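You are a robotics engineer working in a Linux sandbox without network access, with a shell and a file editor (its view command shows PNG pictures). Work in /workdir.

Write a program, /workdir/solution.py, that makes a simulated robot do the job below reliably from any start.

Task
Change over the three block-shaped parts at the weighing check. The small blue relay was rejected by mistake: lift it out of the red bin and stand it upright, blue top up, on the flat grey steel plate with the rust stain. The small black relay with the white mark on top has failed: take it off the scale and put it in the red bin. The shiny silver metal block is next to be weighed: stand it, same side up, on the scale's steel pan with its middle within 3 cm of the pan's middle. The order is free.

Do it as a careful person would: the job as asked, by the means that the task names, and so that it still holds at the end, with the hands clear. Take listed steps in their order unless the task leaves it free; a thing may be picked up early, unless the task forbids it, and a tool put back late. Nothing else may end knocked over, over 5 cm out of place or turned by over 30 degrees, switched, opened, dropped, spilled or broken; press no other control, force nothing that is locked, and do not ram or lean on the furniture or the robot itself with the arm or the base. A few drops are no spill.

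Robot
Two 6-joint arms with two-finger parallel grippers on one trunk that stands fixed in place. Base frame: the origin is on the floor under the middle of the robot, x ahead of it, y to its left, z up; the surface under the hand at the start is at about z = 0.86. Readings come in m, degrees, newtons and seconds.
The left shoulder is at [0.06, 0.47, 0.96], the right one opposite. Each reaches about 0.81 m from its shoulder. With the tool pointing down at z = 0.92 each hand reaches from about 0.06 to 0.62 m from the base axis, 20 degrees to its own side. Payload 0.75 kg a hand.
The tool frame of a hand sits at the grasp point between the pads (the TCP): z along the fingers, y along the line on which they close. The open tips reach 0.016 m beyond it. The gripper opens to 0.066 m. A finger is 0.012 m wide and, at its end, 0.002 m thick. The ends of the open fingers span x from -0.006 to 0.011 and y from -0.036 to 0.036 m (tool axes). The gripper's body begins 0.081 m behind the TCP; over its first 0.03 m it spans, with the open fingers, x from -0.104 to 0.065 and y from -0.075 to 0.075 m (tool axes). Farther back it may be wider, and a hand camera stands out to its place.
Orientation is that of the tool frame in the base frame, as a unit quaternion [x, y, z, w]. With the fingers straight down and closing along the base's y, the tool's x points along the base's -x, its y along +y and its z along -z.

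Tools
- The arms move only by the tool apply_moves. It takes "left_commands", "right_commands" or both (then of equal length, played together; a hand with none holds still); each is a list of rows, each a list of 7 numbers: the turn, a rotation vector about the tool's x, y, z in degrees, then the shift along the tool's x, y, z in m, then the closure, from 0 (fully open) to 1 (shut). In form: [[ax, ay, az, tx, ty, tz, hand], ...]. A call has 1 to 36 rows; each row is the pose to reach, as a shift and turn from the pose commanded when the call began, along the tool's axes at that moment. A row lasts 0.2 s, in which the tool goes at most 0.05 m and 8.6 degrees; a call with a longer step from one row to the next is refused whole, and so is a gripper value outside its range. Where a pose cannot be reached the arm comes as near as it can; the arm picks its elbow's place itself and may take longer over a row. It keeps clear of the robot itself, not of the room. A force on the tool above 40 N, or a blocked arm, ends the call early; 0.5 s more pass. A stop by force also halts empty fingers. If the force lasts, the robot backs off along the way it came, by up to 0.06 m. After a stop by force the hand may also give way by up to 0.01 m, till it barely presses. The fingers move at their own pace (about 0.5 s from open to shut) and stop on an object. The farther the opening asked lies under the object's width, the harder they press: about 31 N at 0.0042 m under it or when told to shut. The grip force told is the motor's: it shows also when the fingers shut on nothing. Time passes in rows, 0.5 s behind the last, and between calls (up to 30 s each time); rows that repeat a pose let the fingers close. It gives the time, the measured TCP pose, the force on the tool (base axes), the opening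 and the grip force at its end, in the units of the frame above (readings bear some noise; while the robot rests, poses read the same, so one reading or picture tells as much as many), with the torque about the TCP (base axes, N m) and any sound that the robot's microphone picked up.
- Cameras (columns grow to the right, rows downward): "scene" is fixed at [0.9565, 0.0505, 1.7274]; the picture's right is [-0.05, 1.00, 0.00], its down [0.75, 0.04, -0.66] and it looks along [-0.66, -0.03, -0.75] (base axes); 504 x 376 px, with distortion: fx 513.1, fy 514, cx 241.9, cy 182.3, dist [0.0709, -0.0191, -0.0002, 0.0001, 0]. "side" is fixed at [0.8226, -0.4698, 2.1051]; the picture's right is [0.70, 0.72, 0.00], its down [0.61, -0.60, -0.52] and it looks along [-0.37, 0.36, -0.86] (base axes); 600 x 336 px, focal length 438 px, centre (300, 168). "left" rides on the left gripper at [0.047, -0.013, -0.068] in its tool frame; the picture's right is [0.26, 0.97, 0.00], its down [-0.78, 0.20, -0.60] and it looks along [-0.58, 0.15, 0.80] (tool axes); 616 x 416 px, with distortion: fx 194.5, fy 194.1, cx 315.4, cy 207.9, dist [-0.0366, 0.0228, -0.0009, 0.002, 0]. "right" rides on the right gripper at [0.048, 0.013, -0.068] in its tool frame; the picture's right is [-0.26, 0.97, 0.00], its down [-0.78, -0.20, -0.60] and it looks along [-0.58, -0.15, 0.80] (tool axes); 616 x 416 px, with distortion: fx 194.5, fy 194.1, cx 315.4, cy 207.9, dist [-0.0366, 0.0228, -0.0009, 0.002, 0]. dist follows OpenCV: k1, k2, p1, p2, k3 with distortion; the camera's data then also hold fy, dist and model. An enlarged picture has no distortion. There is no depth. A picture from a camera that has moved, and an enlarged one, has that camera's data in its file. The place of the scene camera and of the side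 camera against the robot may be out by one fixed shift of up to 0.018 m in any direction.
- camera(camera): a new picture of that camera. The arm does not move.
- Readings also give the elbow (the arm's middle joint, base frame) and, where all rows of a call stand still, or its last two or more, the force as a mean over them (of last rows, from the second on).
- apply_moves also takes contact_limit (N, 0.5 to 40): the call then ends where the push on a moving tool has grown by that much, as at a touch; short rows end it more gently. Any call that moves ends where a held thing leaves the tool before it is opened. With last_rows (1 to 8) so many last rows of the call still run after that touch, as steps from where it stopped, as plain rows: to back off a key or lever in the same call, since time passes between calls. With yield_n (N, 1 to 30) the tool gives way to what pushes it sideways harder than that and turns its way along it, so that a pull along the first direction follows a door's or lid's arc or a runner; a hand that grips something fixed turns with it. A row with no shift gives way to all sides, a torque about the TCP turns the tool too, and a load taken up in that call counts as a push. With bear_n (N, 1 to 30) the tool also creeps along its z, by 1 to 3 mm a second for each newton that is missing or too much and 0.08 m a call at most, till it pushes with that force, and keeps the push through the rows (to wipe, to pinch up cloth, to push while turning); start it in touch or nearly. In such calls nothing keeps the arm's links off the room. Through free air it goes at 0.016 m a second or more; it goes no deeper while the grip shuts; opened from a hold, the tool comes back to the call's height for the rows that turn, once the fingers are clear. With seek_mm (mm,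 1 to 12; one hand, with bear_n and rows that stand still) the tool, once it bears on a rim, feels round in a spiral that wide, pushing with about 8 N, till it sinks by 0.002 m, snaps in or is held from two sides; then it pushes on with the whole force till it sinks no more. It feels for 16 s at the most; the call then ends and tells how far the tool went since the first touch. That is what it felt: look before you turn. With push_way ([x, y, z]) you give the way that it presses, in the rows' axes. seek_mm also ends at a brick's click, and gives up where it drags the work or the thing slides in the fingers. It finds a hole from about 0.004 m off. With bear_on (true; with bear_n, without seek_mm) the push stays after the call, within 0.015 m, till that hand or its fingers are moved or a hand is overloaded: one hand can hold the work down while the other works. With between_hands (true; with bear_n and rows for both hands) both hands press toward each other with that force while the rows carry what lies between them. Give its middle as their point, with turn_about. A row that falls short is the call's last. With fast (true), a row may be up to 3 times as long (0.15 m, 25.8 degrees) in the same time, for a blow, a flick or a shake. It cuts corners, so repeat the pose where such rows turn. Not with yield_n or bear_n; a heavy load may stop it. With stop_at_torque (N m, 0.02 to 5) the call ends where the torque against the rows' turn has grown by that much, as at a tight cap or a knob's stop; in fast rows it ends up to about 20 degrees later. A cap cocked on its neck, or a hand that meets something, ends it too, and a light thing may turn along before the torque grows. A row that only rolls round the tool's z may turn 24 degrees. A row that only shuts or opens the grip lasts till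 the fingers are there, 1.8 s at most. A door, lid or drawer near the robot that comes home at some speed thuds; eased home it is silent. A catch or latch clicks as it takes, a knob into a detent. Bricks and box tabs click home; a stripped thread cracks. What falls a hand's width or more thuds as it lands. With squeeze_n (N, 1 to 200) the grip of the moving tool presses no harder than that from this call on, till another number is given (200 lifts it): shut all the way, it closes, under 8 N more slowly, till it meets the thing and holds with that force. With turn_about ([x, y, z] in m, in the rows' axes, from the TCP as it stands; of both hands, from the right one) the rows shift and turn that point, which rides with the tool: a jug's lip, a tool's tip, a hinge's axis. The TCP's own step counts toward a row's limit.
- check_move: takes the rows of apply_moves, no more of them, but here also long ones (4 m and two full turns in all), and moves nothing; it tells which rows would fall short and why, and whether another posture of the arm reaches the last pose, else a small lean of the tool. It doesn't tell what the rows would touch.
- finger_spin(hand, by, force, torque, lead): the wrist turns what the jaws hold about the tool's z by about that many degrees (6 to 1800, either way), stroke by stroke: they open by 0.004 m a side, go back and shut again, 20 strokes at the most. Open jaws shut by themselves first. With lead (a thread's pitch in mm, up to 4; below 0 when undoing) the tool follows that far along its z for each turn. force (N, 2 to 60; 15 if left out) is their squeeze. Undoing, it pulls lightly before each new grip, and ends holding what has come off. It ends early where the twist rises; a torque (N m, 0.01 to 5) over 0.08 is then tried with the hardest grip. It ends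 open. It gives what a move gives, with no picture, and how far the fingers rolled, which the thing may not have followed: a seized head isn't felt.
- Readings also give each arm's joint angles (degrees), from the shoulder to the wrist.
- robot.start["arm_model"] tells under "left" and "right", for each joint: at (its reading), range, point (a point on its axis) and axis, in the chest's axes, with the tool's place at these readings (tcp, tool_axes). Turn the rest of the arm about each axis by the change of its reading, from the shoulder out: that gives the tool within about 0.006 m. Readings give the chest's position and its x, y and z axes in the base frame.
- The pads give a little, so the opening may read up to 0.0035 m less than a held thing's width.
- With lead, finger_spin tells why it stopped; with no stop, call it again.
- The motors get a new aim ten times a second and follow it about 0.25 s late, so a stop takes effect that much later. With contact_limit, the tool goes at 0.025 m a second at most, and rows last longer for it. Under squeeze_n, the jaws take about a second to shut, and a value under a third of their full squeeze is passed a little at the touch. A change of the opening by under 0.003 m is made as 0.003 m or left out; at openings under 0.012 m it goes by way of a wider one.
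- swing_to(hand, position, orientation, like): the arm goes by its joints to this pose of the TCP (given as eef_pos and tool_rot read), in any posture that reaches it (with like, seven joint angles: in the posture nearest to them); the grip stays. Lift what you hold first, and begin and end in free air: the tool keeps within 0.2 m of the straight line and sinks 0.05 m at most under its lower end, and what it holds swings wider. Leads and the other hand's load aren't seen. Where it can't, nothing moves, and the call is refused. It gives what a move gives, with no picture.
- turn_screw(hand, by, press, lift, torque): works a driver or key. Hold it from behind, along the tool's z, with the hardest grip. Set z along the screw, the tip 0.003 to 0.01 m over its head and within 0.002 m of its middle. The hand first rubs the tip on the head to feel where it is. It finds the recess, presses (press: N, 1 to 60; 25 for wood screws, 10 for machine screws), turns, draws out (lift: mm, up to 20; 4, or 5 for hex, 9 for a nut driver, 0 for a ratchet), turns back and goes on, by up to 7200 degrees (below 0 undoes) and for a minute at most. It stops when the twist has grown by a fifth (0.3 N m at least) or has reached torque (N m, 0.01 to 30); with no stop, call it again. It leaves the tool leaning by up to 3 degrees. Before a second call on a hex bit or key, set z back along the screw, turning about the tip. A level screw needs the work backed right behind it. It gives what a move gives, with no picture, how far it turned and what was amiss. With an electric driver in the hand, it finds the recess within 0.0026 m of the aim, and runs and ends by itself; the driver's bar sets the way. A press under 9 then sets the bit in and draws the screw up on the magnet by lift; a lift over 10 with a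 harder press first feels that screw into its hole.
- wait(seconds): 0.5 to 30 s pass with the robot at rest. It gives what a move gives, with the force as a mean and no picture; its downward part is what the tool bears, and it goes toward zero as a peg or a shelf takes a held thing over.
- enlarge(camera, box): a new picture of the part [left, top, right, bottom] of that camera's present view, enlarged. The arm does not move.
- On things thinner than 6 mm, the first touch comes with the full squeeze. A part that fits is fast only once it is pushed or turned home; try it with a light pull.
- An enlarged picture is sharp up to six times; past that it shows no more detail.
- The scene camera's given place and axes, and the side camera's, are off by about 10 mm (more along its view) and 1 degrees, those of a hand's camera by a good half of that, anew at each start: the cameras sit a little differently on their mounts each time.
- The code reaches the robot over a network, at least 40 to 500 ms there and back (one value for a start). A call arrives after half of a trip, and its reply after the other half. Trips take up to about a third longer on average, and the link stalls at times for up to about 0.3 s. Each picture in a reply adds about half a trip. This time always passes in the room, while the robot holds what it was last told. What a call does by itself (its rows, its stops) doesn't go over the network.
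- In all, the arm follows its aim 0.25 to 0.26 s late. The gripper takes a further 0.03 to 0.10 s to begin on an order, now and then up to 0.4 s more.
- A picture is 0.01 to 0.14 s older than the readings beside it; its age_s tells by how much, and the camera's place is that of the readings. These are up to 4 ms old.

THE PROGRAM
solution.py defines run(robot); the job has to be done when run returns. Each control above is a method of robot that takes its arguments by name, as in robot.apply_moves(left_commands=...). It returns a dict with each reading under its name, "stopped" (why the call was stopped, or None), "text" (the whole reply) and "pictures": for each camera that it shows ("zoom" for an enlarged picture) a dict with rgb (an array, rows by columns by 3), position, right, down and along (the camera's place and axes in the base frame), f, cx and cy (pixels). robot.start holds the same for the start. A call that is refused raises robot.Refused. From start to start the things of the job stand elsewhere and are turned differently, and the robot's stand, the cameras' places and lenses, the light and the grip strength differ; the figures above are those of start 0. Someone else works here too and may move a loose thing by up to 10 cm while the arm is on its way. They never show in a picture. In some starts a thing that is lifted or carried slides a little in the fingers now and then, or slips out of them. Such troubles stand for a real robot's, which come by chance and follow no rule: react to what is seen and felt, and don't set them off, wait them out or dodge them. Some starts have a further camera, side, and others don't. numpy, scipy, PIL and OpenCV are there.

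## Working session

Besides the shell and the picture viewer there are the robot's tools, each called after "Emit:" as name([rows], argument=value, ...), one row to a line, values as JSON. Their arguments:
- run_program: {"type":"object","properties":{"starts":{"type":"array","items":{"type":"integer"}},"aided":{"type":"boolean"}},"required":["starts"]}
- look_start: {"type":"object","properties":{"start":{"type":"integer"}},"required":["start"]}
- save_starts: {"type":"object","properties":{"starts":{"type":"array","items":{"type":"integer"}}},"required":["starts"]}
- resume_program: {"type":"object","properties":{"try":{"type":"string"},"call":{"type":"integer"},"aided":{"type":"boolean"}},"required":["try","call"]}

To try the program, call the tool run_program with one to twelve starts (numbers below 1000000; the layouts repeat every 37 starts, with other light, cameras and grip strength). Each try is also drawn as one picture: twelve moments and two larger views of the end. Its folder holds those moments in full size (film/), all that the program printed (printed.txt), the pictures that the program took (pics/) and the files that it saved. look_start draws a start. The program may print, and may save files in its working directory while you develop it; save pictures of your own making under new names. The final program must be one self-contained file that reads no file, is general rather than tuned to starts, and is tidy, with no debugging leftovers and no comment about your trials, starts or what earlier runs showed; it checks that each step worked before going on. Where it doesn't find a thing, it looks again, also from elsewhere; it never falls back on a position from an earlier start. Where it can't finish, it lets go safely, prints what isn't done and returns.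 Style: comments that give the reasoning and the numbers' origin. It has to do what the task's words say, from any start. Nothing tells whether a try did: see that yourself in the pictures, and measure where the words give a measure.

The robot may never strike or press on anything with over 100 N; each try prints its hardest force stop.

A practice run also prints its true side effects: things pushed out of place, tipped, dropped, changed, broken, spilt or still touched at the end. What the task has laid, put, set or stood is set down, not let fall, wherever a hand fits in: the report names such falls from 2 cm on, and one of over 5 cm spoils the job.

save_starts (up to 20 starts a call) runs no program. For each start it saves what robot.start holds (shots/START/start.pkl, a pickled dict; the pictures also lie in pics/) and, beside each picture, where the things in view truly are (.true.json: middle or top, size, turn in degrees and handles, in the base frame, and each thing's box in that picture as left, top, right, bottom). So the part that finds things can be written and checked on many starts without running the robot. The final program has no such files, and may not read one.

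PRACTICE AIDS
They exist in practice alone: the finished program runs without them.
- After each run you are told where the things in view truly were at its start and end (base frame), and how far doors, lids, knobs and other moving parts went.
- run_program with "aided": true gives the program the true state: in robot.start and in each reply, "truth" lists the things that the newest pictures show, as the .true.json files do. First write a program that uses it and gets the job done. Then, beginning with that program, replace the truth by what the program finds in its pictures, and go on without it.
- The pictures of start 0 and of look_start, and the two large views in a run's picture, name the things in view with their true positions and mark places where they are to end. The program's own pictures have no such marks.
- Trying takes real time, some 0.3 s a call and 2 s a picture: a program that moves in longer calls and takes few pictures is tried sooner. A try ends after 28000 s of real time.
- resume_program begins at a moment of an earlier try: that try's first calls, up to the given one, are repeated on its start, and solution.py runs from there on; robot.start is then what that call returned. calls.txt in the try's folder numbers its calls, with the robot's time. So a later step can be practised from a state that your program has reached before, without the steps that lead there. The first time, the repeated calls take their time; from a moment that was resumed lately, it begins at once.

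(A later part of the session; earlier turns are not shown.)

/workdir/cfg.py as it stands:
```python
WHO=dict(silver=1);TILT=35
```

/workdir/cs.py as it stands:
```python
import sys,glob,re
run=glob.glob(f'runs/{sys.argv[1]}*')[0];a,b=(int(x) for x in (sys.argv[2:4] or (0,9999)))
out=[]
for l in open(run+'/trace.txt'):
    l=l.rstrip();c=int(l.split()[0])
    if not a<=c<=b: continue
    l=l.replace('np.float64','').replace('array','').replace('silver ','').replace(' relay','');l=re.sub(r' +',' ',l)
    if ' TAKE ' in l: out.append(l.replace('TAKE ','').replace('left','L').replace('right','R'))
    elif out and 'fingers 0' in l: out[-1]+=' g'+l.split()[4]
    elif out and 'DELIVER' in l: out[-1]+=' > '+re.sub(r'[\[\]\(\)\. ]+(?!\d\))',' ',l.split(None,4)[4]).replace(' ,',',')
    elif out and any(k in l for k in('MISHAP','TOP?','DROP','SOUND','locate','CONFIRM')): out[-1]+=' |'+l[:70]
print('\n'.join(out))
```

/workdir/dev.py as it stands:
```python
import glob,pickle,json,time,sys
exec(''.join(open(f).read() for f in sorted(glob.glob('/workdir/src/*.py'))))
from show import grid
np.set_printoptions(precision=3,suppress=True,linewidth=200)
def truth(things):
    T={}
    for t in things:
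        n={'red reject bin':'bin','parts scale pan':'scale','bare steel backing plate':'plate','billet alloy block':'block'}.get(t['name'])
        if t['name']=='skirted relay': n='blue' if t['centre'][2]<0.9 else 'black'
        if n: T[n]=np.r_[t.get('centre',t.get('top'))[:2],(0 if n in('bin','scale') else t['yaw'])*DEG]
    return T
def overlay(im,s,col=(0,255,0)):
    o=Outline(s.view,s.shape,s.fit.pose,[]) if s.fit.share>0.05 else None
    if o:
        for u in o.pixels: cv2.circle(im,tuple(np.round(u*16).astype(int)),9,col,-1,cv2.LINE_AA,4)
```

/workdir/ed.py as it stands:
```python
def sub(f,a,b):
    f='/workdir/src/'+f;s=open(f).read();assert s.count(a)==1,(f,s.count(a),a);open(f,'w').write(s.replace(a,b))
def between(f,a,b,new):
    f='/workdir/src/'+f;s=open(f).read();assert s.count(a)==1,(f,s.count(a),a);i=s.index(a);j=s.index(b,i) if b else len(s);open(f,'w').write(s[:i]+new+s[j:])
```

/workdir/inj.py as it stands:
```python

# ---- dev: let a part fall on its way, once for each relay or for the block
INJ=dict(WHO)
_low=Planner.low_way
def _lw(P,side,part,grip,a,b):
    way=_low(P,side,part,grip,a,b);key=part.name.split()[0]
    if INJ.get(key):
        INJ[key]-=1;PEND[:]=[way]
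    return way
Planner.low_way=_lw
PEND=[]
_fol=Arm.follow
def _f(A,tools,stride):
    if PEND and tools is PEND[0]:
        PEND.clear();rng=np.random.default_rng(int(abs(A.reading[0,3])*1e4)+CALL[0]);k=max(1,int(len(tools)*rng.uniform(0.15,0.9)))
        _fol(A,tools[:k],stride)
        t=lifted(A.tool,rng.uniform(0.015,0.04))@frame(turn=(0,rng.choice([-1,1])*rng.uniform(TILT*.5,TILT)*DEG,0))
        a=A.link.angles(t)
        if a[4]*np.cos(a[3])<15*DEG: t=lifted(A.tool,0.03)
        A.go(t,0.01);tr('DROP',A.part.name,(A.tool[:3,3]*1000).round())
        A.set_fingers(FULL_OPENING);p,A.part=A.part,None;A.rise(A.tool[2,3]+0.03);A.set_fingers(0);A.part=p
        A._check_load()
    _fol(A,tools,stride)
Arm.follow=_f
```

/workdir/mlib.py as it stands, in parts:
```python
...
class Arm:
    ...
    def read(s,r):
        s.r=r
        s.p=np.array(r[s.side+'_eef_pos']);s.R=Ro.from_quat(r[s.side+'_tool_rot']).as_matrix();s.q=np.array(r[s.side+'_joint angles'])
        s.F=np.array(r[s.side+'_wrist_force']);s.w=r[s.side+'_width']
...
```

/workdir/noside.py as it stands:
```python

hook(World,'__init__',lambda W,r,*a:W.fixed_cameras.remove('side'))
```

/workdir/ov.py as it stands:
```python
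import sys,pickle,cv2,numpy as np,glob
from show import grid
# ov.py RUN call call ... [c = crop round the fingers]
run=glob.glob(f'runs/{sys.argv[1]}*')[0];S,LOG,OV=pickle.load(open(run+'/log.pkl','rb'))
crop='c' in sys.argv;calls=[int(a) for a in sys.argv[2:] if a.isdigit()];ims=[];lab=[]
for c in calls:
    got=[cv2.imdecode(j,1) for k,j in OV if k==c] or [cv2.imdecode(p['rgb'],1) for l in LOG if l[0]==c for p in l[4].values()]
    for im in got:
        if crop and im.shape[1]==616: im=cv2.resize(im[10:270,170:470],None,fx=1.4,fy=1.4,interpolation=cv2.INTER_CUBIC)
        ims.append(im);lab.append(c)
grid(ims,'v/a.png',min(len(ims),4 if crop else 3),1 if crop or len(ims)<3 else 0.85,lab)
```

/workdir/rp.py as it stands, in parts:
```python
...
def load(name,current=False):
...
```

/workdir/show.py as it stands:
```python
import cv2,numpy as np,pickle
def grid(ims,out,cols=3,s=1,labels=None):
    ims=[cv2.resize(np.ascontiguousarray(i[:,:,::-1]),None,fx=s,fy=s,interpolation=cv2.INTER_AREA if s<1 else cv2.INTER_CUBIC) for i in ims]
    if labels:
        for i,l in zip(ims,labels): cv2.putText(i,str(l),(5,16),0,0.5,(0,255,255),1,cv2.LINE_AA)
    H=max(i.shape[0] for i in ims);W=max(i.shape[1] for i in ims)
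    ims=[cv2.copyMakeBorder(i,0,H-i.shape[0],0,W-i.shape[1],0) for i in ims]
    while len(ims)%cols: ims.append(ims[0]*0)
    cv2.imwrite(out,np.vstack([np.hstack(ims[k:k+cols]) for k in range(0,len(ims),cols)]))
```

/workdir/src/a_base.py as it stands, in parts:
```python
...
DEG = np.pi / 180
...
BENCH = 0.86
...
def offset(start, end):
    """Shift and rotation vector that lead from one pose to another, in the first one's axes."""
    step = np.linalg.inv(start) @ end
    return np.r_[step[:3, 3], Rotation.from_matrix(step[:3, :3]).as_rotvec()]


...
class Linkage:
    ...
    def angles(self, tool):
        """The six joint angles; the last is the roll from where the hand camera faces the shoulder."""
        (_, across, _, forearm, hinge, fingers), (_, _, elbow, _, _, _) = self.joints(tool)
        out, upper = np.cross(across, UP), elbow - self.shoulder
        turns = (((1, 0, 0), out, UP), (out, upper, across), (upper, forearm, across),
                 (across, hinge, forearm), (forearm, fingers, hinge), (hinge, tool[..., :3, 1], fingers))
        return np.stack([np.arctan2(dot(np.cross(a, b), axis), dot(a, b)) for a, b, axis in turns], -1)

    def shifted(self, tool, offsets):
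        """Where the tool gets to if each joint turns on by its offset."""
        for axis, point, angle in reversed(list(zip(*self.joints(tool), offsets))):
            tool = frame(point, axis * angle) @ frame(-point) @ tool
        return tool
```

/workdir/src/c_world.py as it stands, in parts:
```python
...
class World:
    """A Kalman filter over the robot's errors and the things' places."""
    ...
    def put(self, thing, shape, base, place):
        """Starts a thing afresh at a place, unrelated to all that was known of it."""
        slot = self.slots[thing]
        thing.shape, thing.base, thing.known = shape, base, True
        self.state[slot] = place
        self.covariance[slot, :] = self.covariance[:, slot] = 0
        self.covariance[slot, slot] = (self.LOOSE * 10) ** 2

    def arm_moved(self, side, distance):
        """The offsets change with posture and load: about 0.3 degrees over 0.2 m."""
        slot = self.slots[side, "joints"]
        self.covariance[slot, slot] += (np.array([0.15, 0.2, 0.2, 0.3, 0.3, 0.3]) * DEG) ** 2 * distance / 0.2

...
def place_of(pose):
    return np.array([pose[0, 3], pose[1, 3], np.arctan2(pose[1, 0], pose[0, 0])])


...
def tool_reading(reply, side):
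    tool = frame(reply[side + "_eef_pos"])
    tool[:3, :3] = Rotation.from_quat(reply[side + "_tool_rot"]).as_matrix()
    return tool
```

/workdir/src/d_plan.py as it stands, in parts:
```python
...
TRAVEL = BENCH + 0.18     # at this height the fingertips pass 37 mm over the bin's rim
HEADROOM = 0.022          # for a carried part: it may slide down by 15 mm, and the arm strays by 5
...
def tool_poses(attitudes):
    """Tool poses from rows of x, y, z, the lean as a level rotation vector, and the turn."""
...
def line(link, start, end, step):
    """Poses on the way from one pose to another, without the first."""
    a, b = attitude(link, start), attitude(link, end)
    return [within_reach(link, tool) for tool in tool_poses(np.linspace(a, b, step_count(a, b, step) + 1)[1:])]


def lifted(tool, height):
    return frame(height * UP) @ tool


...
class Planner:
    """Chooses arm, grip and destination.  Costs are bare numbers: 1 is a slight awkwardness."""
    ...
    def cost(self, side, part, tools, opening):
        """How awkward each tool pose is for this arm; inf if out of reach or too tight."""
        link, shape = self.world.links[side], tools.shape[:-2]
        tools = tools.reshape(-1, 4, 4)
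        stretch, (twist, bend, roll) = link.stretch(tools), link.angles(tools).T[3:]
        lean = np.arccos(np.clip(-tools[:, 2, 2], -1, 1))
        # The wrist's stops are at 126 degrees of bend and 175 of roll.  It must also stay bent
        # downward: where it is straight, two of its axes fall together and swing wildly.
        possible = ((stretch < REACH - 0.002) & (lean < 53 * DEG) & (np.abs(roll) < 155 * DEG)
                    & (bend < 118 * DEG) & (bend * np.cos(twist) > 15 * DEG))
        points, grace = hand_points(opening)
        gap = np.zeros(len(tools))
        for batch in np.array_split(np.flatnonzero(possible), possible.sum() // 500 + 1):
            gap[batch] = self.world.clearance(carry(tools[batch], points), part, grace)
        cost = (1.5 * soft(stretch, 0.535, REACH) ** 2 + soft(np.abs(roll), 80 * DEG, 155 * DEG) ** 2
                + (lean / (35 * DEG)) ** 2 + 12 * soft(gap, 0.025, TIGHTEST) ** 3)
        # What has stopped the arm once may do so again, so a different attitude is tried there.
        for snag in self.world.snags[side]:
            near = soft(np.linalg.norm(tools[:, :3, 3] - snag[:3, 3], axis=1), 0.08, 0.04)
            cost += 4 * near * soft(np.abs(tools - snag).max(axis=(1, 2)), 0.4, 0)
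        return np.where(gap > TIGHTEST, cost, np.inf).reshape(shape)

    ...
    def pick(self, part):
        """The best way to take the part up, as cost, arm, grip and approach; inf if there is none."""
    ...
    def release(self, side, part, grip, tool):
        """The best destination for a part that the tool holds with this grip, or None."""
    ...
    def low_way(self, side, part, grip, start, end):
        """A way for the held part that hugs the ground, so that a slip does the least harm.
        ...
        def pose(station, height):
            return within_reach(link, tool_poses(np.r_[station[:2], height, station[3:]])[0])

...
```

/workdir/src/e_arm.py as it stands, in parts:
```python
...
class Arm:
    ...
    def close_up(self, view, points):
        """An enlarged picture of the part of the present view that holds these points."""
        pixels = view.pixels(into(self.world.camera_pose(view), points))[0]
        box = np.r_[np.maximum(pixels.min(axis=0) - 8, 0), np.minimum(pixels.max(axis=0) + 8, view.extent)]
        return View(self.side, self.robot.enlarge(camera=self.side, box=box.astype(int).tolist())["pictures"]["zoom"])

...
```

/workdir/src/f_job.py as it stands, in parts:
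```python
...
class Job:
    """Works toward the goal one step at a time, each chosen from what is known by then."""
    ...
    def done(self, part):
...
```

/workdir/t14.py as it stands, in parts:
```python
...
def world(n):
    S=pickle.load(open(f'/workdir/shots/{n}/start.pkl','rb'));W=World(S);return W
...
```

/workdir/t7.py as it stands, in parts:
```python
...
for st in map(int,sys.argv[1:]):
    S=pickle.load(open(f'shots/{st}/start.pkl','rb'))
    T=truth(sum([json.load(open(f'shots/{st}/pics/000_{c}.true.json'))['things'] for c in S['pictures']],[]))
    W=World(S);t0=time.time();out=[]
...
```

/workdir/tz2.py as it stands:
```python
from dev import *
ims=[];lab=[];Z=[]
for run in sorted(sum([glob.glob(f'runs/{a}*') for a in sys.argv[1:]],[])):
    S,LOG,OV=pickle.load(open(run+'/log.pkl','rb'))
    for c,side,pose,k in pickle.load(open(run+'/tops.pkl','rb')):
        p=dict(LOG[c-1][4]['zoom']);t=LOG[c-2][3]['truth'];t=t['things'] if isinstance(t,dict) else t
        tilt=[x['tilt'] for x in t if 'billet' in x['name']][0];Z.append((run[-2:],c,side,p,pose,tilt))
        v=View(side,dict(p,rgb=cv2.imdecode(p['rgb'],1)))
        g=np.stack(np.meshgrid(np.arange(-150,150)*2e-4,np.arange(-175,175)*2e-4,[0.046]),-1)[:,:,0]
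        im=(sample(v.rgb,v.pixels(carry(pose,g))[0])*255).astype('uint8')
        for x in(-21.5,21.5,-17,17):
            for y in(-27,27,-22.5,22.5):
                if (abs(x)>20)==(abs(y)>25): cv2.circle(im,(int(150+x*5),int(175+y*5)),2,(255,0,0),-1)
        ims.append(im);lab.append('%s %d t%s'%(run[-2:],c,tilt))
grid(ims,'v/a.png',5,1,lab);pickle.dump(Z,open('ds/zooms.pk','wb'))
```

```bash
cd /workdir; export OMP_NUM_THREADS=1; python3 - <<'E'
import pickle,numpy as np
for run,c in (('017_start40',325),('020_start111',809)):
    S,LOG,OV=pickle.load(open('runs/'+run+'/log.pkl','rb'))
    for l in LOG[c-2:c+1]:
        k=l[2];rows=k.get('right_commands');print(l[0],[a for a in k],len(rows or []),rows and np.round(rows[0],3),l[3].get('right_eef_pos'),l[3].get('right_joint angles'))
E
cat > /tmp/e7.py <<'E'
import sys;sys.path.insert(0,'/workdir')
from ed import *
sub('d_plan.py','bend * np.cos(twist) > 15 * DEG','bend * np.cos(twist) > 12 * DEG')
E
python3 /tmp/e7.py
cat > t21.py <<'E'
from dev import *
# whole-job planning on true places: carries and least wrist bend along the ways
for st in range(int(sys.argv[1]),20,2):
    S=pickle.load(open(f'shots/{st}/start.pkl','rb'))
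    T=truth(sum([json.load(open(f'shots/{st}/pics/000_{c}.true.json'))['things'] for c in S['pictures']],[]))
    W=World(S);P=Planner(W);t0=time.time()
    for n in T: th=getattr(W,n);W.put(th,th.shape,th.base,T[n])
    J=Job.__new__(Job);J.world=W;J.placed=set();out=[];least=180
    for leg in range(8):
        due=[p for p in W.parts if not J.done(p)]
        if not due: break
        plans={p:P.pick(p) for p in due};th=min(due,key=lambda p:plans[p][0]+4*(p is W.block));c,side,g,ap=plans[th];L=W.links[side]
        t=W.pose(th)@g;th.known=False;d=P.release(side,th,g,t);way=P.low_way(side,th,g,t,lifted(d.pose@g,HEADROOM))
        x,y,_=L.shoulder;rest=tool_poses([x+.24,.9*y,BENCH+.29,0,0,0])[0]
        up=lambda t:lifted(t,TRAVEL-t[2,3])
        way=np.array(way+line(L,rest,up(t),.02)+line(L,up(t),t,.02)+line(L,d.pose@g,up(d.pose@g),.02)+line(L,up(d.pose@g),rest,.02));a=L.angles(way)
        least=min(least,(a[:,4]*np.cos(a[:,3])).min()/DEG);out.append('%s%s%.0f'%(th.name[:3],side[0],c))
        W.put(th,d.shape,d.stand[2,3],place_of(d.stand));J.placed.add(th)
    print(st,*out,'bend %.0f'%least,'%.0fs'%(time.time()-t0),flush=True)
E
python3 t21.py 0 > /tmp/o0 & python3 t21.py 1 > /tmp/o1; wait; cat /tmp/o0 /tmp/o1
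```

```text
324 ['right_commands', 'bear_n', 'push_way'] 15 [-0. -0. -0.  0.  0.  0.  1.] [0.3045, -0.0012, 0.9087] [65.3, 30.4, 0.0, 76.2, -8.4, 62.8, 37.9]
325 ['right_commands'] 2 [0. 0. 0. 0. 0. 0. 0.] [0.3042, -0.0012, 0.909] [65.3, 30.4, 0.0, 76.2, -8.5, 62.8, 38.0]
326 ['right_commands'] 3 [ 3.67e-01  2.82e+00  7.46e-01  8.00e-03 -1.00e-03 -6.00e-03  0.00e+00] [0.2865, -0.0123, 0.9025] [66.2, 30.2, 0.0, 77.3, -7.2, 66.4, 38.8]
808 ['right_commands', 'bear_n', 'push_way'] 15 [-0.  0.  0.  0. -0.  0.  1.] [0.3675, -0.1193, 0.9606] [49.3, 22.0, 0.0, 78.7, -1.3, 78.2, 21.3]
809 ['right_commands'] 2 [ 0. -0.  0.  0.  0.  0.  0.] [0.3677, -0.1194, 0.9606] [49.4, 22.0, 0.0, 78.7, -1.5, 78.2, 21.4]
810 ['right_commands'] 3 [ 5.990e-01  1.518e+00  3.400e-02  1.000e-03 -1.000e-03 -6.000e-03
  0.000e+00] [0.3613, -0.1224, 0.9687] [49.7, 22.0, 0.0, 77.1, -1.4, 82.0, 21.6]
0 blul3 blar8 blal1 silr4 bend 36 6s
2 blul3 silr5 blar5 blal2 bend 61 6s
4 blul3 blar6 blal2 silr3 bend 25 6s
6 blul3 blar8 blal2 silr5 bend 53 6s
8 blul3 blar6 blal2 silr3 bend 51 6s
10 blul3 blar6 blal2 silr3 bend 53 7s
12 blul3 blal6 blal2 sill10 silr1 bend 20 8s
14 blul3 blar6 blal2 sill5 silr0 bend 40 8s
16 blul3 blar8 blal1 sill5 silr0 bend 28 9s
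18 blul3 blar6 blal2 sill5 silr0 bend 35 8s
1 blul4 blar11 blal2 silr1 bend 24 6s
3 blul5 blar12 blal6 silr5 bend 51 5s
5 blul3 blar6 blal2 sill5 silr0 bend 36 7s
7 blul3 blar7 blal1 silr6 bend 22 5s
9 blul3 blar6 blal1 sill8 silr1 bend 58 8s
11 blul3 blar5 blal2 sill7 silr0 bend 19 8s
13 blul3 blar11 blal1 silr1 bend 39 6s
15 blul3 blar9 blal5 silr6 bend 46 6s
17 blul3 blar8 blal2 silr4 bend 63 6s
19 blul4 blar6 blal2 silr5 bend 54 5s
```

```bash
cd /workdir; export OMP_NUM_THREADS=1; python3 - <<'E'
import pickle,numpy as np,glob
R=[]
for run in sorted(glob.glob('runs/01[5-9]*')+glob.glob('runs/020*')):
    S,LOG,OV=pickle.load(open(run+'/log.pkl','rb'))
    for i,l in enumerate(LOG[:-3]):
        if 'bear_n' in l[2] and 'bear_n' not in LOG[i+1][2]:
            s='left' if 'left_commands' in l[2] else 'right'
            try: p=np.array([LOG[i+k][3][s+'_eef_pos'] for k in range(4)])*1000
            except KeyError: continue
            R.append((np.linalg.norm((p[2]-p[1])[:2]),np.linalg.norm((p[3]-p[1])[:2]),np.linalg.norm(p[1]-p[0]),(p[2]-p[1])[2],len(LOG[i+2][2][s+'_commands']),run[5:],l[0]))
A=np.array([r[:5] for r in R]);print(len(A));print(np.percentile(A,[0,10,50,90,99,100],axis=0).round(1))
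for r in sorted(R)[-6:]: print(np.round(r[:5],1),r[5:])
S,LOG,OV=pickle.load(open('runs/017_start40/log.pkl','rb'))
for l in LOG[318:329]:
    k=l[2];rows=k.get('right_commands');print(l[0],'bear_n' in k,len(rows or []),rows and np.round(rows[-1],3),l[3].get('right_eef_pos'),l[3].get('right_wrist_force'))
E
```

```text
261
[[ 0.1  0.1  0.  -6.5  3. ]
 [ 0.5  0.4  0.2 31.4  3. ]
 [ 1.3  1.1  0.7 37.2  3. ]
 [ 3.3  2.2  4.2 46.3  3. ]
 [ 5.7  3.4  6.2 54.1  4. ]
 [20.9  6.5  7.3 56.9  4. ]]
[ 4.7  2.6  3.  39.9  3. ] ('016_start15', 95)
[ 5.5  1.6  0.6 29.2  3. ] ('020_start113', 93)
[ 5.5  1.3  7.2 21.   3. ] ('020_start111', 381)
[ 5.9  1.1  5.8 22.5  3. ] ('019_start87', 66)
[7.1 2.9 0.2 8.1 3. ] ('020_start111', 808)
[20.9  3.2  0.4 -6.5  3. ] ('017_start40', 324)
319 False 1 [ 0.214  0.868 -0.096  0.005  0.001  0.004  1.   ] [0.3168, 0.0032, 0.911] [11.0, 8.4, 23.5]
320 False 1 [ 0.084  0.523 -0.359  0.003  0.001  0.001  1.   ] [0.3156, 0.0025, 0.9102] [6.9, 0.2, 22.7]
321 False 1 [ 0.074  0.127 -0.59   0.001  0.     0.001  1.   ] [0.3151, 0.0024, 0.9102] [9.7, 5.6, 23.2]
322 False 1 [-0.208 -0.225 -0.195  0.     0.001  0.001  1.   ] [0.3149, 0.0023, 0.91] [14.0, 12.9, 27.7]
323 True 15 [ 0. -0.  0.  0.  0.  0.  1.] [0.305, -0.0011, 0.9087] [-1.0, -11.8, 7.0]
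324 True 15 [-0. -0. -0.  0.  0.  0.  1.] [0.3045, -0.0012, 0.9087] [-0.3, -8.2, 7.6]
325 False 2 [0. 0. 0. 0. 0. 0. 0.] [0.3042, -0.0012, 0.909] [-2.4, -3.3, -1.1]
326 False 3 [ 2.780e-01  2.855e+00  5.820e-01  2.000e-03 -1.000e-03 -3.100e-02
  0.000e+00] [0.2865, -0.0123, 0.9025] [-0.8, -2.0, -9.5]
327 False 3 [-1.587e+00 -4.459e+00 -7.130e-01 -2.600e-02 -4.000e-03 -5.900e-02
  0.000e+00] [0.3012, -0.0024, 0.963] [-0.6, -1.6, -10.3]
328 False 0 None None None
329 False 3 [-0.281  0.293 -0.07  -0.003 -0.    -0.028  0.   ] [0.2995, -0.0058, 0.9914] [-0.2, -0.7, -10.0]
```

```bash
cd /workdir; export OMP_NUM_THREADS=1; cat > /tmp/e8.py <<'E'
import sys;sys.path.insert(0,'/workdir')
from ed import *
between('e_arm.py','''        before, self.reading = self.reading, tool_reading(reply, self.side)
''','''    def _steer''','''        lag, before, self.reading = self.lag, self.reading, tool_reading(reply, self.side)
        self.opening, stopped = reply[self.side + "_width"], reply["stopped"]
        # A call that ends early, or feels its way, leaves the command where the arm has got to.
        if stopped or options:
            self.command = self.reading
        elif "out of reach" in reply["text"]:
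            self.command, stopped = self.link.shifted(self.reading, lag), "out of reach"
        else:
            self.command = aims[-1]
        way = offset(before, self.reading)
        self.world.arm_moved(self.side, np.linalg.norm(way[:3]) + 0.15 * np.linalg.norm(way[3:]))
        return stopped

''')
E
python3 /tmp/e8.py; python3 - <<'E'
s=open('/workdir/inj.py').read()
s=s.replace("<15*DEG","<14*DEG")
open('/workdir/inj.py','w').write(s)
E
python3 build.py cfg.py inj.py noside.py
```

```text
1763 lines
```

Emit:
run_program(starts=[111,113,115,121], aided=true)

```text
start 111: the program ran to its end; ended at 362 s after 239 calls; force stops 0; side effects: billet block tipped; billet block is still touched; billet block was dropped, not set down; billet alloy block was let fall 6 cm into its place; picture: runs/021_start111/film.png
truly, at the start (base frame, m): skirted relay middle [0.45, 0.15, 0.887], turned -90.0 degrees; bare steel backing plate middle [0.262, 0.349, 0.865], turned -89.0 degrees; skirted relay middle [0.361, -0.171, 0.933], turned -13.0 degrees; red reject bin middle [0.49, 0.15, 0.922], turned -90.0 degrees; billet alloy block middle [0.293, 0.035, 0.883], turned -72.0 degrees; parts scale pan top [0.445, -0.16, 0.91], turned -180.0 degrees; scale tare key middle [0.265, -0.27, 0.894], slid to -0.0 (shut 0.0, open 0.002); scale power key middle [0.265, -0.22, 0.894], slid to -0.0 (shut 0.0, open 0.002); parts scale middle [0.41, -0.16, 0.885], turned -180.0 degrees
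truly, at the end (base frame, m): skirted relay middle [0.266, 0.354, 0.893], turned -89.0 degrees; bare steel backing plate middle [0.262, 0.349, 0.865], turned -89.0 degrees; skirted relay middle [0.46, 0.128, 0.878], turned -1.0 degrees; red reject bin middle [0.49, 0.15, 0.922], turned -90.0 degrees; billet alloy block middle [0.195, -0.087, 0.855], turned -90.0 degrees; parts scale pan top [0.445, -0.16, 0.91], turned 180.0 degrees; scale power key middle [0.265, -0.22, 0.894], slid to -0.0 (shut 0.0, open 0.002); parts scale middle [0.41, -0.16, 0.885], turned 180.0 degrees; scale tare key middle [0.265, -0.27, 0.894], slid to -0.0 (shut 0.0, open 0.002); intake tube middle [0.716, -0.281, 0.911], turned -90.0 degrees
truly, parts that move: scale tare key slides from 0 (shut) to 2 (open) mm: -0 at the start, -0 to -0 on the way, -0 at the end; scale power key slides from 0 (shut) to 2 (open) mm: -0 at the start, -0 to -0 on the way, -0 at the end; degreaser spray bottle trigger turns from 0 (shut) to 20 (open) degrees: -0 at the start, -0 to -0 on the way, -0 at the end
the silver block has slipped out; trying again
the silver block is not where it was; trying again
the silver block is not where it was; trying again
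the black relay is not as planned for; trying again
the black relay is not as planned for; trying again
Not done: the silver block is not in its place.

start 113: the program ran to its end; ended at 311 s after 220 calls; force stops 0; side effects: billet block tipped; picture: runs/021_start113/film.png
truly, at the start (base frame, m): skirted relay middle [0.45, 0.15, 0.887], turned -90.0 degrees; bare steel backing plate middle [0.305, 0.296, 0.865], turned -172.0 degrees; skirted relay middle [0.37, -0.115, 0.933], turned -20.0 degrees; red reject bin middle [0.49, 0.15, 0.922], turned -90.0 degrees; billet alloy block middle [0.291, 0.073, 0.883], turned -92.0 degrees; parts scale pan top [0.445, -0.16, 0.91], turned -180.0 degrees; scale tare key middle [0.265, -0.27, 0.894], slid to -0.0 (shut 0.0, open 0.002); scale power key middle [0.265, -0.22, 0.894], slid to -0.0 (shut 0.0, open 0.002); parts scale middle [0.41, -0.16, 0.885], turned -180.0 degrees
truly, at the end (base frame, m): skirted relay middle [0.302, 0.295, 0.893], turned -91.0 degrees; bare steel backing plate middle [0.305, 0.296, 0.865], turned -172.0 degrees; skirted relay middle [0.459, 0.141, 0.887], turned -91.0 degrees; red reject bin middle [0.49, 0.154, 0.922], turned -92.0 degrees; billet alloy block middle [0.447, -0.156, 0.933], turned 14.0 degrees; parts scale pan top [0.445, -0.16, 0.91], turned 180.0 degrees; scale power key middle [0.265, -0.22, 0.894], slid to -0.0 (shut 0.0, open 0.002); parts scale middle [0.41, -0.16, 0.885], turned 180.0 degrees; scale tare key middle [0.265, -0.27, 0.894], slid to -0.0 (shut 0.0, open 0.002)
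truly, parts that move: scale tare key slides from 0 (shut) to 2 (open) mm: -0 at the start, -0 to -0 on the way, -0 at the end; scale power key slides from 0 (shut) to 2 (open) mm: -0 at the start, -0 to -0 on the way, -0 at the end; degreaser spray bottle trigger turns from 0 (shut) to 20 (open) degrees: -0 at the start, -0 to -0 on the way, -0 at the end
the silver block has slipped out; trying again
the black relay is not where it was; trying again

start 115: the program ran to its end; ended at 313 s after 167 calls; force stops 0; side effects: none; picture: runs/021_start115/film.png
truly, at the start (base frame, m): skirted relay middle [0.45, 0.2, 0.887], turned -90.0 degrees; bare steel backing plate middle [0.295, 0.352, 0.865], turned 89.0 degrees; skirted relay middle [0.387, -0.067, 0.933], turned -105.0 degrees; red reject bin middle [0.49, 0.2, 0.922], turned -90.0 degrees; billet alloy block middle [0.239, 0.18, 0.883], turned 167.0 degrees; parts scale pan top [0.445, -0.11, 0.91], turned -180.0 degrees; scale tare key middle [0.265, -0.22, 0.894], slid to -0.0 (shut 0.0, open 0.002); scale power key middle [0.265, -0.17, 0.894], slid to -0.0 (shut 0.0, open 0.002)
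truly, at the end (base frame, m): skirted relay middle [0.294, 0.351, 0.893], turned -90.0 degrees; bare steel backing plate middle [0.295, 0.352, 0.865], turned 89.0 degrees; skirted relay middle [0.461, 0.178, 0.887], turned -90.0 degrees; red reject bin middle [0.49, 0.2, 0.922], turned -90.0 degrees; billet alloy block middle [0.448, -0.112, 0.933], turned 152.0 degrees; parts scale pan top [0.445, -0.11, 0.91], turned -180.0 degrees; scale power key middle [0.265, -0.17, 0.894], slid to -0.0 (shut 0.0, open 0.002); scale tare key middle [0.265, -0.22, 0.894], slid to -0.0 (shut 0.0, open 0.002); parts scale middle [0.41, -0.11, 0.885], turned -180.0 degrees; intake tube middle [0.716, -0.231, 0.911], turned -90.0 degrees
truly, parts that move: scale tare key slides from 0 (shut) to 2 (open) mm: -0 at the start, -0 to -0 on the way, -0 at the end; scale power key slides from 0 (shut) to 2 (open) mm: -0 at the start, -0 to -0 on the way, -0 at the end
the silver block has slipped out; trying again

start 121: the program ran to its end; ended at 341 s after 228 calls; force stops 0; side effects: billet block tipped; picture: runs/021_start121/film.png
truly, at the start (base frame, m): skirted relay middle [0.45, 0.15, 0.887], turned -90.0 degrees; bare steel backing plate middle [0.325, 0.29, 0.865], turned 2.0 degrees; skirted relay middle [0.409, -0.169, 0.933], turned -37.0 degrees; red reject bin middle [0.49, 0.15, 0.922], turned -90.0 degrees; billet alloy block middle [0.264, 0.113, 0.883], turned -75.0 degrees; parts scale pan top [0.445, -0.16, 0.91], turned -180.0 degrees; scale tare key middle [0.265, -0.27, 0.894], slid to -0.0 (shut 0.0, open 0.002); scale power key middle [0.265, -0.22, 0.894], slid to -0.0 (shut 0.0, open 0.002); parts scale middle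 [0.41, -0.16, 0.885], turned -180.0 degrees
truly, at the end (base frame, m): skirted relay middle [0.319, 0.294, 0.893], turned -104.0 degrees; bare steel backing plate middle [0.325, 0.29, 0.865], turned 2.0 degrees; skirted relay middle [0.453, 0.163, 0.887], turned 90.0 degrees; red reject bin middle [0.49, 0.15, 0.922], turned -90.0 degrees; billet alloy block middle [0.447, -0.159, 0.933], turned 72.0 degrees; parts scale pan top [0.445, -0.16, 0.91], turned -180.0 degrees; scale power key middle [0.265, -0.22, 0.894], slid to -0.0 (shut 0.0, open 0.002); parts scale middle [0.41, -0.16, 0.885], turned -180.0 degrees; scale tare key middle [0.265, -0.27, 0.894], slid to -0.0 (shut 0.0, open 0.002); intake tube middle [0.716, -0.281, 0.911], turned -90.0 degrees
truly, parts that move: scale tare key slides from 0 (shut) to 2 (open) mm: -0 at the start, -0 to -0 on the way, -0 at the end; scale power key slides from 0 (shut) to 2 (open) mm: -0 at the start, -0 to -0 on the way, -0 at the end; degreaser spray bottle trigger turns from 0 (shut) to 20 (open) degrees: -0 at the start, -0 to -0 on the way, -0 at the end
the silver block has slipped out; trying again
```

```bash
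cd /workdir; export OMP_NUM_THREADS=1; for s in 113 121; do python3 cs.py 021_start$s | cut -c1-260 | grep -v "^ *[0-9]* blue"; done; sed -n '/DROP/,$p' runs/021_start111/trace.txt | cut -c1-170 | grep -v settle | head -40; python3 - <<'E'
import pickle,numpy as np
for s in (113,121):
    S,LOG,OV=pickle.load(open(f'runs/021_start{s}/log.pkl','rb'));last=None
    for c,n,k,r,p in LOG:
        t=r.get('truth') or [];t=t['things'] if isinstance(t,dict) else t
        x=[x for x in t if 'billet' in x['name']]
        if x and n=='camera':
            key=(x[0]['tilt']//20,round(x[0]['centre'][0],1))
            if key!=last: print(s,c,np.round(np.array(x[0]['centre'])*1000),x[0]['yaw'],x[0]['tilt'])
            last=key
E
python3 tz2.py 021_start113 021_start121 021_start115
```

```text
 34 block R (291,67,-91) z860 w42 tilt20 h26 yaw179 cost[11.1, 4.0] g40.9 >  448, -164, 910, 150, 2.2  | 60 DROP block [343. -9. 981.] g0.0 | 63 MISHAP the block has slipped out | 73 locate block True (340,40,38) z860 [(0.23, (34, 4)), (0.22, (34, 4
 73 black R (373,-120,-17) z910 w27 tilt-30 h28 yaw73 cost[7.7, 8.2] g26.9 >  268, 150, 860, 90, 5.5 
 98 black L (263,153,-2) z860 w27 tilt0 h27 yaw-2 cost[1.5, 6.0] |114 MISHAP the black is not where it was |123 locate black True (341,127,-7) z860 [(0.33, (34, 13)), (0.33, (34,
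123 black L (341,127,-7) z860 w27 tilt-20 h34 yaw-7 cost[8.0, 6.1] |130 locate black True (341,126,-6) z860 [(0.24, (34, 13)), (0.24, (34, g26.9 >  319, 150, 860, 0, 5.1 
149 black L (321,148,1) z860 w27 tilt0 h27 yaw1 cost[1.7, 6.1] g26.9 >  460, 140, 864, -90, 0.8 
179 block R (340,41,38) z860 w54 tilt-10 h33 yaw38 cost[6.1] |190 locate block True (340,41,37) z860 [(0.17, (34, 4)), (0.01, (34, 4 g54.2 >  446, -164, 910, 15, 0.0  |214 TOP? True [22.1 33.2 49.1] |220 CONFIRM True [(0.0), (0.06), (0.06)]
 37 black R (407,-166,-35) z910 w27 tilt-20 h28 yaw55 cost[16.2, 103.0] g26.9 >  310, 60, 860, 60, 12.1 
 66 black L (310,62,-31) z860 w27 tilt10 h33 yaw-211 cost[5.9, 2.9] g26.9 >  453, 163, 864, -90, 0.8 
102 block R (256,116,-76) z860 w42 tilt30 h26 yaw194 cost[2.9] g41.0 >  440, -158, 910, 165, 0.0  |125 DROP block [317. 20. 991.] |126 SOUND ['heard: thud'] g0.0 |128 MISHAP the block has slipped out |139 locate block True (405,20,1) z860 LYING [(0.11, (40, 2)
139 block R (405,20,1) z860 LYING w44 tilt-20 h38 yaw91 cost[9.4] |147 locate block True (403,21,1) z860 LYING [(0.25, (40, 2))] g45.4 >  360, -120, 910, 120, 7.1 
166 block R (360,-119,27) z910 LYING w44 tilt40 h29 yaw117 cost[3.4] g45.4 >  439, -160, 910, 75, 0.3  |194 TOP? False [2.5 2.8 2.9]
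194 block R (438,-164,-18) z910 LYING w54 tilt40 h24 yaw162 cost[7.4] g54.4 >  439, -160, 910, 75, 0.1  |221 TOP? True [32.7 40.9 46. ] |228 CONFIRM True [(0.04), (0.09), (0.07)]
118 DROP silver block [359. -53. 995.]
121   fingers 0 -> 0.0 21.2
121 MISHAP the silver block has slipped out
124 FIND ['silver block']
131  locate silver block False (358,-52,-11) z860 [(-0.27, (28, -2))]
131 FIND ['silver block']
136  locate silver block False (358,-52,-11) z860 []
136 FIND ['silver block']
141  locate silver block False (358,-52,-11) z860 [(-0.03, (24, -3)), (-0.05, (24, -4)), (-0.05, (24, 39)), (-0.06, (26, 41)), (-0.08, (24, 30)), (-0.11, (25, -13)), (-0.
141 FIND ['silver block']
146   afresh silver block scene 0.49 (263,407,1) z870
146  locate silver block True (263,407,1) z870 [(0.03, (26, 41)), (0.02, (68, 9)), (0.0, (27, 41)), (-0.09, (28, -1)), (-0.17, (54, -1)), (-0.19, (54, -1))]
146 TAKE silver block left (263,407,1) z870 w42 tilt0 h27 yaw-89 cost[4.1]
154  locate silver block False (263,407,1) z870 []
154 MISHAP the silver block is not where it was
154 FIND ['silver block']
163   afresh silver block scene 0.48 (263,406,2) z870
163  locate silver block True (263,406,2) z870 [(0.03, (26, 41)), (0.01, (27, 41)), (-0.08, (62, -3)), (-0.09, (28, -1)), (-0.1, (21, -11)), (-0.23, (59, -4))]
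163 TAKE silver block left (263,406,2) z870 w42 tilt0 h27 yaw-88 cost[4.1]
172  locate silver block False (263,406,2) z870 []
172 MISHAP the silver block is not where it was
180 CONFIRM False [np.float64(-0.08), np.float64(-0.0), np.float64(0.01)]
180 FIND ['black relay']
185   afresh black relay scene 0.90 (460,128,-90) z864 LYING
185  locate black relay True (461,129,-91) z864 LYING [(0.28, (46, 13)), (0.28, (46, 13)), (0.05, (45, 14)), (0.03, (45, 14)), (-0.05, (46, 14)), (-0.05, (46, 14)), (-0.1
185 TAKE black relay left (461,129,-91) z864 LYING w27 tilt-10 h24 yaw-91 cost[3.9]
193   afresh black relay left 0.87 (462,129,91) z864 LYING
193  locate black relay True (462,129,91) z864 LYING [(0.32, (46, 13)), (0.19, (46, 14)), (0.19, (46, 14))]
193   refresh black relay left True m0.87 c1.00 s1.00 (462,129,91) z864 LYING
193 MISHAP the black relay is not as planned for
193 TAKE black relay left (462,129,91) z864 LYING w27 tilt-10 h24 yaw-89 cost[3.5]
203   afresh black relay left 0.86 (462,129,-89) z864 LYING
203  locate black relay True (462,129,-89) z864 LYING [(0.32, (46, 13)), (0.18, (46, 14)), (0.18, (46, 14))]
203   refresh black relay left True m0.86 c1.00 s1.00 (462,129,-89) z864 LYING
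203 MISHAP the black relay is not as planned for
203 TAKE black relay left (462,129,-89) z864 LYING w27 tilt-10 h24 yaw-89 cost[3.5]
212   afresh black relay left 0.86 (462,129,-89) z864 LYING
212  locate black relay True (462,129,-89) z864 LYING [(0.33, (46, 13)), (0.18, (46, 14)), (0.18, (46, 14))]
212   refresh black relay left True m0.86 c1.00 s1.00 (463,129,-89) z864 LYING
216   refresh black relay left True m0.79 c0.70 s1.00 (463,129,-89) z864 LYING
113 3 [291.  73. 883.] -92.0 0
113 71 [338.  47. 883.] 36.0 180
113 205 [ 447. -157.  956.] 14.0 180
121 3 [264. 113. 883.] -75.0 0
121 137 [410.  18. 887.] -90.0 90
121 213 [ 447. -160.  954.] 73.0 179
121 220 [ 447. -159.  933.] 72.0 180
```

View /workdir/v/a.png

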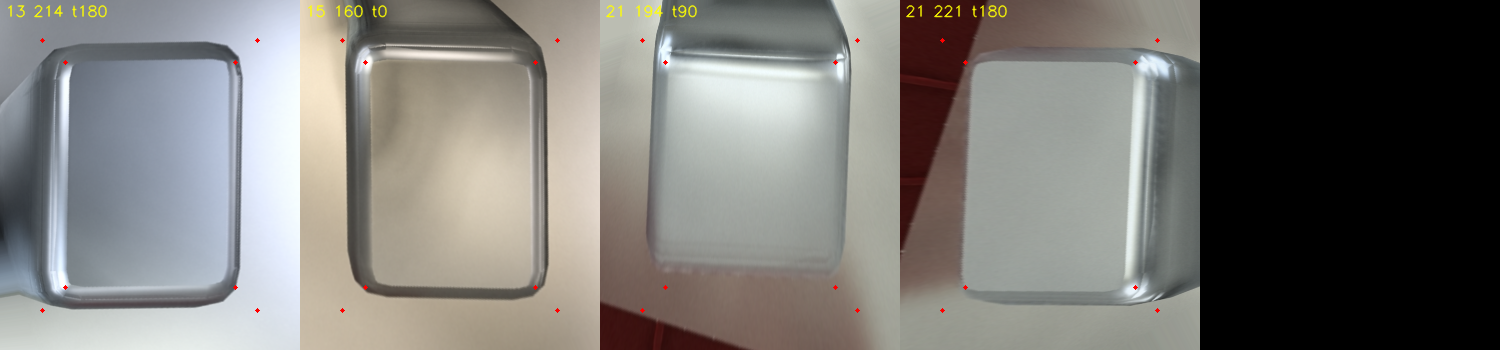

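```bash
cd /workdir; export OMP_NUM_THREADS=1; python3 cs.py 021_start111 | cut -c1-150 | head -4; python3 - <<'E'
import pickle,numpy as np
S,LOG,OV=pickle.load(open(f'runs/021_start111/log.pkl','rb'));last=None
for c,n,k,r,p in LOG:
    t=r.get('truth') or [];t=t['things'] if isinstance(t,dict) else t
    x=[x for x in t if 'relay' in x['name'] and x['centre'][1]<0.25]
    if x and 78<c<182:
        key=(x[0]['tilt']//3,round(x[0]['centre'][2],2))
        if key!=last: print(c,n[:5],[a[:5] for a in k],np.round(np.array(x[0]['centre'])*1000),x[0]['yaw'],x[0]['tilt'],np.round(np.array(r.get('left_eef_pos',[]))*1000),r.get('left_width'))
        last=key
E
```

```text
 7 blue L (452,151,-2) z864 w27 tilt5 h33 yaw-92 cost[3.2, 103.5, 5.8] g26.9 >  266, 353, 870, -90, 0.0 
 36 black R (359,-172,-14) z910 w27 tilt-30 h28 yaw76 cost[7.8, 5.7] g27.2 >  263, 150, 860, 60, 6.0 
 64 black L (262,154,-26) z860 w27 tilt0 h27 yaw-116 cost[1.5, 3.5] g26.9 >  459, 139, 864, -90, 0.3 
 94 block R (292,35,-74) z860 w42 tilt10 h33 yaw196 cost[3.5] g40.9 >  444, -162, 910, 135, 0.2  |118 DROP block [359. -53. 995.] g0.0 |121 MISHAP the
79 apply ['left_'] [264. 158. 874.] -27.0 91 [267. 164. 883.] 0.0549
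82 apply ['left_'] [263. 158. 896.] -26.0 91 [266. 163. 904.] 0.0269
83 apply ['left_'] [334. 149. 983.] -17.0 91 [337. 156. 992.] 0.0269
84 apply ['left_'] [431. 132. 959.] -3.0 92 [432. 138. 967.] 0.0269
85 apply ['left_'] [457. 129. 919.] 1.0 95 [458. 136. 929.] 0.0269
86 apply ['left_'] [460. 128. 899.] 0.0 94 [460. 134. 908.] 0.0269
88 apply ['left_'] [460. 129. 891.] 0.0 94 [460. 136. 900.] 0.0269
89 apply ['left_', 'bear_', 'push_'] [461. 129. 878.] 0.0 92 [462. 136. 887.] 0.0269
```

```bash
cd /workdir; export OMP_NUM_THREADS=1; python3 - <<'E'
import pickle,numpy as np
S,LOG,OV=pickle.load(open(f'runs/021_start111/log.pkl','rb'));last=None
for c,n,k,r,p in LOG:
    t=r.get('truth') or [];t=t['things'] if isinstance(t,dict) else t
    x=[x for x in t if 'relay' in x['name'] and x['centre'][1]<0.25]
    s='right' if c<65 else 'left'
    if 58<=c<=81: print(c,n[:5],[a[:5] for a in k],x and (np.round(np.array(x[0]['centre'])*1000),x[0]['yaw'],x[0]['tilt']),np.round(np.array(r.get(s+'_eef_pos',[]))*1000),r.get(s+'_width'),r.get(s+'_wrist_force'))
E
awk '$1>=58 && $1<=95' runs/021_start111/trace.txt | cut -c1-150; python3 ov.py 021_start111 64 75 79 94 c
```

```text
58 camer ['camer'] (array([259., 148., 885.]), -29.0, 70) [] None None
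59 apply ['right'] (array([260., 150., 881.]), -29.0, 70) [263. 157. 905.] 0.0273 [2.8, 12.5, 11.8]
60 apply ['right', 'bear_', 'push_'] (array([260., 151., 881.]), -29.0, 71) [263. 158. 905.] 0.0272 [2.4, 10.5, 8.8]
61 apply ['right'] (array([264., 158., 874.]), -27.0, 91) [263. 158. 905.] 0.0552 [-2.9, -7.9, -0.8]
62 apply ['right'] (array([264., 158., 874.]), -27.0, 91) [260. 156. 929.] 0.0552 [-0.5, 0.9, -8.7]
63 apply ['right'] (array([264., 158., 874.]), -27.0, 91) [264. 160. 970.] 0.0552 [0.6, 1.5, -7.9]
64 camer ['camer'] (array([264., 158., 874.]), -27.0, 91) [] None None
65 apply ['right'] (array([264., 158., 874.]), -27.0, 91) [ 305.  422. 1148.] 0.0549 [-1.9, 0.0, -0.6]
66 apply ['right'] (array([264., 158., 874.]), -27.0, 91) [ 305.  422. 1148.] 0.0549 [-1.9, 1.0, -0.4]
67 apply ['right'] (array([264., 158., 874.]), -27.0, 91) [ 305.  422. 1148.] 0.0549 [-2.1, -0.4, -1.2]
68 apply ['right'] (array([264., 158., 874.]), -27.0, 91) [ 305.  422. 1148.] 0.0549 [-2.3, 0.4, -1.0]
69 apply ['left_'] (array([264., 158., 874.]), -27.0, 91) [ 283.  285. 1092.] 0.0549 [0.3, 1.0, 5.3]
70 apply ['left_'] (array([264., 158., 874.]), -27.0, 91) [ 260.  149. 1038.] 0.0549 [-6.5, 13.4, -5.1]
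71 apply ['left_'] (array([264., 158., 874.]), -27.0, 91) [ 260.  148. 1038.] 0.0549 [-6.4, 11.6, -5.1]
72 apply ['left_'] (array([264., 158., 874.]), -27.0, 91) [ 260.  148. 1010.] 0.0549 [0.7, -2.2, 5.8]
73 apply ['left_'] (array([264., 158., 874.]), -27.0, 91) [261. 150. 978.] 0.0549 [-0.9, -0.1, 6.3]
74 apply ['left_'] (array([264., 158., 874.]), -27.0, 91) [261. 150. 950.] 0.0549 [-0.1, -1.3, 6.8]
75 camer ['camer'] (array([264., 158., 874.]), -27.0, 91) [] None None
76 apply ['left_'] (array([264., 158., 874.]), -27.0, 91) [266. 162. 947.] 0.0549 [7.9, -14.1, 1.3]
77 apply ['left_'] (array([264., 158., 874.]), -27.0, 91) [269. 163. 920.] 0.0549 [0.4, -2.2, 7.3]
78 apply ['left_'] (array([264., 158., 874.]), -27.0, 91) [267. 163. 894.] 0.0549 [1.3, -1.9, 5.4]
79 apply ['left_'] (array([264., 158., 874.]), -27.0, 91) [267. 164. 883.] 0.0549 [1.2, -2.0, 5.3]
80 camer ['camer'] (array([264., 158., 874.]), -27.0, 91) [] None None
81 apply ['left_'] (array([263., 158., 874.]), -26.0, 91) [267. 164. 882.] 0.0269 [3.3, -1.3, 8.3]
 60   touch [0.4] dz 17.5 Fz [11.8, 8.8]
 64   refresh black relay right True m0.71 c0.75 s0.72 (262,154,-26) z860
 64 TAKE black relay left (262,154,-26) z860 w27 tilt0 h27 yaw-116 cost[1.5, 3.5]
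 75   afresh black relay left 0.74 (268,167,-27) z860
 75   refresh black relay left True m0.64 c0.79 s1.00 (268,167,-27) z860
 80   refresh black relay left True m0.57 c0.97 s0.91 (268,167,-27) z860
 81   fingers 0 -> 26.9 27.1
 81 DELIVER black relay left (array([459., 139., 864.]), -90, np.float64(0.3))
 90   touch [13.1, 0.2] dz 0.9 Fz [4.7, 11.5, 8.8]
 94   refresh black relay left True m0.71 c0.83 s1.00 (460,138,1) z864
 94 TAKE silver block right (292,35,-74) z860 w42 tilt10 h33 yaw196 cost[3.5]
```

```bash
cd /workdir; export OMP_NUM_THREADS=1; python3 - <<'E'
import pickle,numpy as np
S,LOG,OV=pickle.load(open(f'runs/021_start111/log.pkl','rb'));last=None
for c,n,k,r,p in LOG:
    t=r.get('truth') or [];t=t['things'] if isinstance(t,dict) else t
    x=[x for x in t if 'relay' in x['name'] and x['centre'][1]<0.25];b=[np.round(np.array(x['centre'])*1000) for x in t if 'billet' in x['name']]
    s='right'
    if 46<=c<=58: print(c,n[:5],r.get('time_s'),x and (np.round(np.array(x[0]['centre'])*1000),x[0]['yaw'],x[0]['tilt']),np.round(np.array(r.get(s+'_eef_pos',[]))*1000),r.get(s+'_width'),r.get(s+'_grasp_force'),b)
# largest tilt of carried parts in all plain runs
import glob
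for run in sorted(glob.glob('runs/01[0589]*')+glob.glob('runs/009*')):
    try: S,LOG,OV=pickle.load(open(run+'/log.pkl','rb'))
    except Exception: continue
    out=[]
    for i,(c,n,k,r,p) in enumerate(LOG):
        if 'bear_n' in k and 'bear_n' not in LOG[i-1][2]:
            t=LOG[i-1][3].get('truth') or [];t=t['things'] if isinstance(t,dict) else t
            s='left' if 'left_commands' in k else 'right'
            x=[x for x in t if ('relay' in x['name'] or 'billet' in x['name']) and np.linalg.norm(np.array(x['centre'])-r[s+'_eef_pos'])<0.05]
            if x and x[0]['tilt']>5: out.append((c,x[0]['name'][:4],x[0]['tilt']))
    if out: print(run[5:],out)
E
python3 ov.py 021_start111 58 64 75 94 c
```

```text
46 camer None (array([ 361., -171.,  933.]), -13.0, 0) [] None None [array([293.,  35., 883.])]
47 apply 69.4 (array([ 361., -171.,  933.]), -13.0, 0) [ 361. -169.  972.] 0.055 0.0 [array([293.,  35., 883.])]
48 apply 70.5 (array([ 361., -171.,  933.]), -13.0, 0) [ 360. -168.  946.] 0.055 0.0 [array([293.,  35., 883.])]
49 apply 71.3 (array([ 361., -171.,  933.]), -13.0, 0) [ 360. -168.  937.] 0.055 0.1 [array([293.,  35., 883.])]
50 camer None (array([ 361., -171.,  933.]), -13.0, 0) [] None None [array([293.,  35., 883.])]
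51 apply 72.9 (array([ 361., -171.,  933.]), -13.0, 0) [ 361. -168.  935.] 0.0272 26.9 [array([293.,  35., 883.])]
52 apply 75.2 (array([ 361., -170.,  959.]), -13.0, 0) [ 361. -167.  961.] 0.0272 27.1 [array([293.,  35., 883.])]
53 apply 77.3 (array([330., -77., 940.]), -17.0, 67) [333. -69. 963.] 0.0273 27.1 [array([293.,  35., 883.])]
54 apply 79.5 (array([292.,  35., 932.]), -23.0, 69) [295.  43. 955.] 0.0272 27.0 [array([293.,  35., 883.])]
55 apply 81.8 (array([265., 133., 886.]), -28.0, 69) [268. 141. 909.] 0.0272 27.6 [array([293.,  35., 883.])]
56 apply 82.5 (array([259., 147., 888.]), -29.0, 70) [262. 154. 912.] 0.0272 27.2 [array([293.,  35., 883.])]
57 apply 83.4 (array([259., 148., 885.]), -29.0, 70) [262. 155. 909.] 0.0272 26.8 [array([293.,  35., 883.])]
58 camer None (array([259., 148., 885.]), -29.0, 70) [] None None [array([293.,  35., 883.])]
010_start38 [(74, 'skir', 6)]
010_start43 [(178, 'bill', 178)]
018_start78 [(60, 'skir', 16)]
019_start75 [(66, 'skir', 8)]
```

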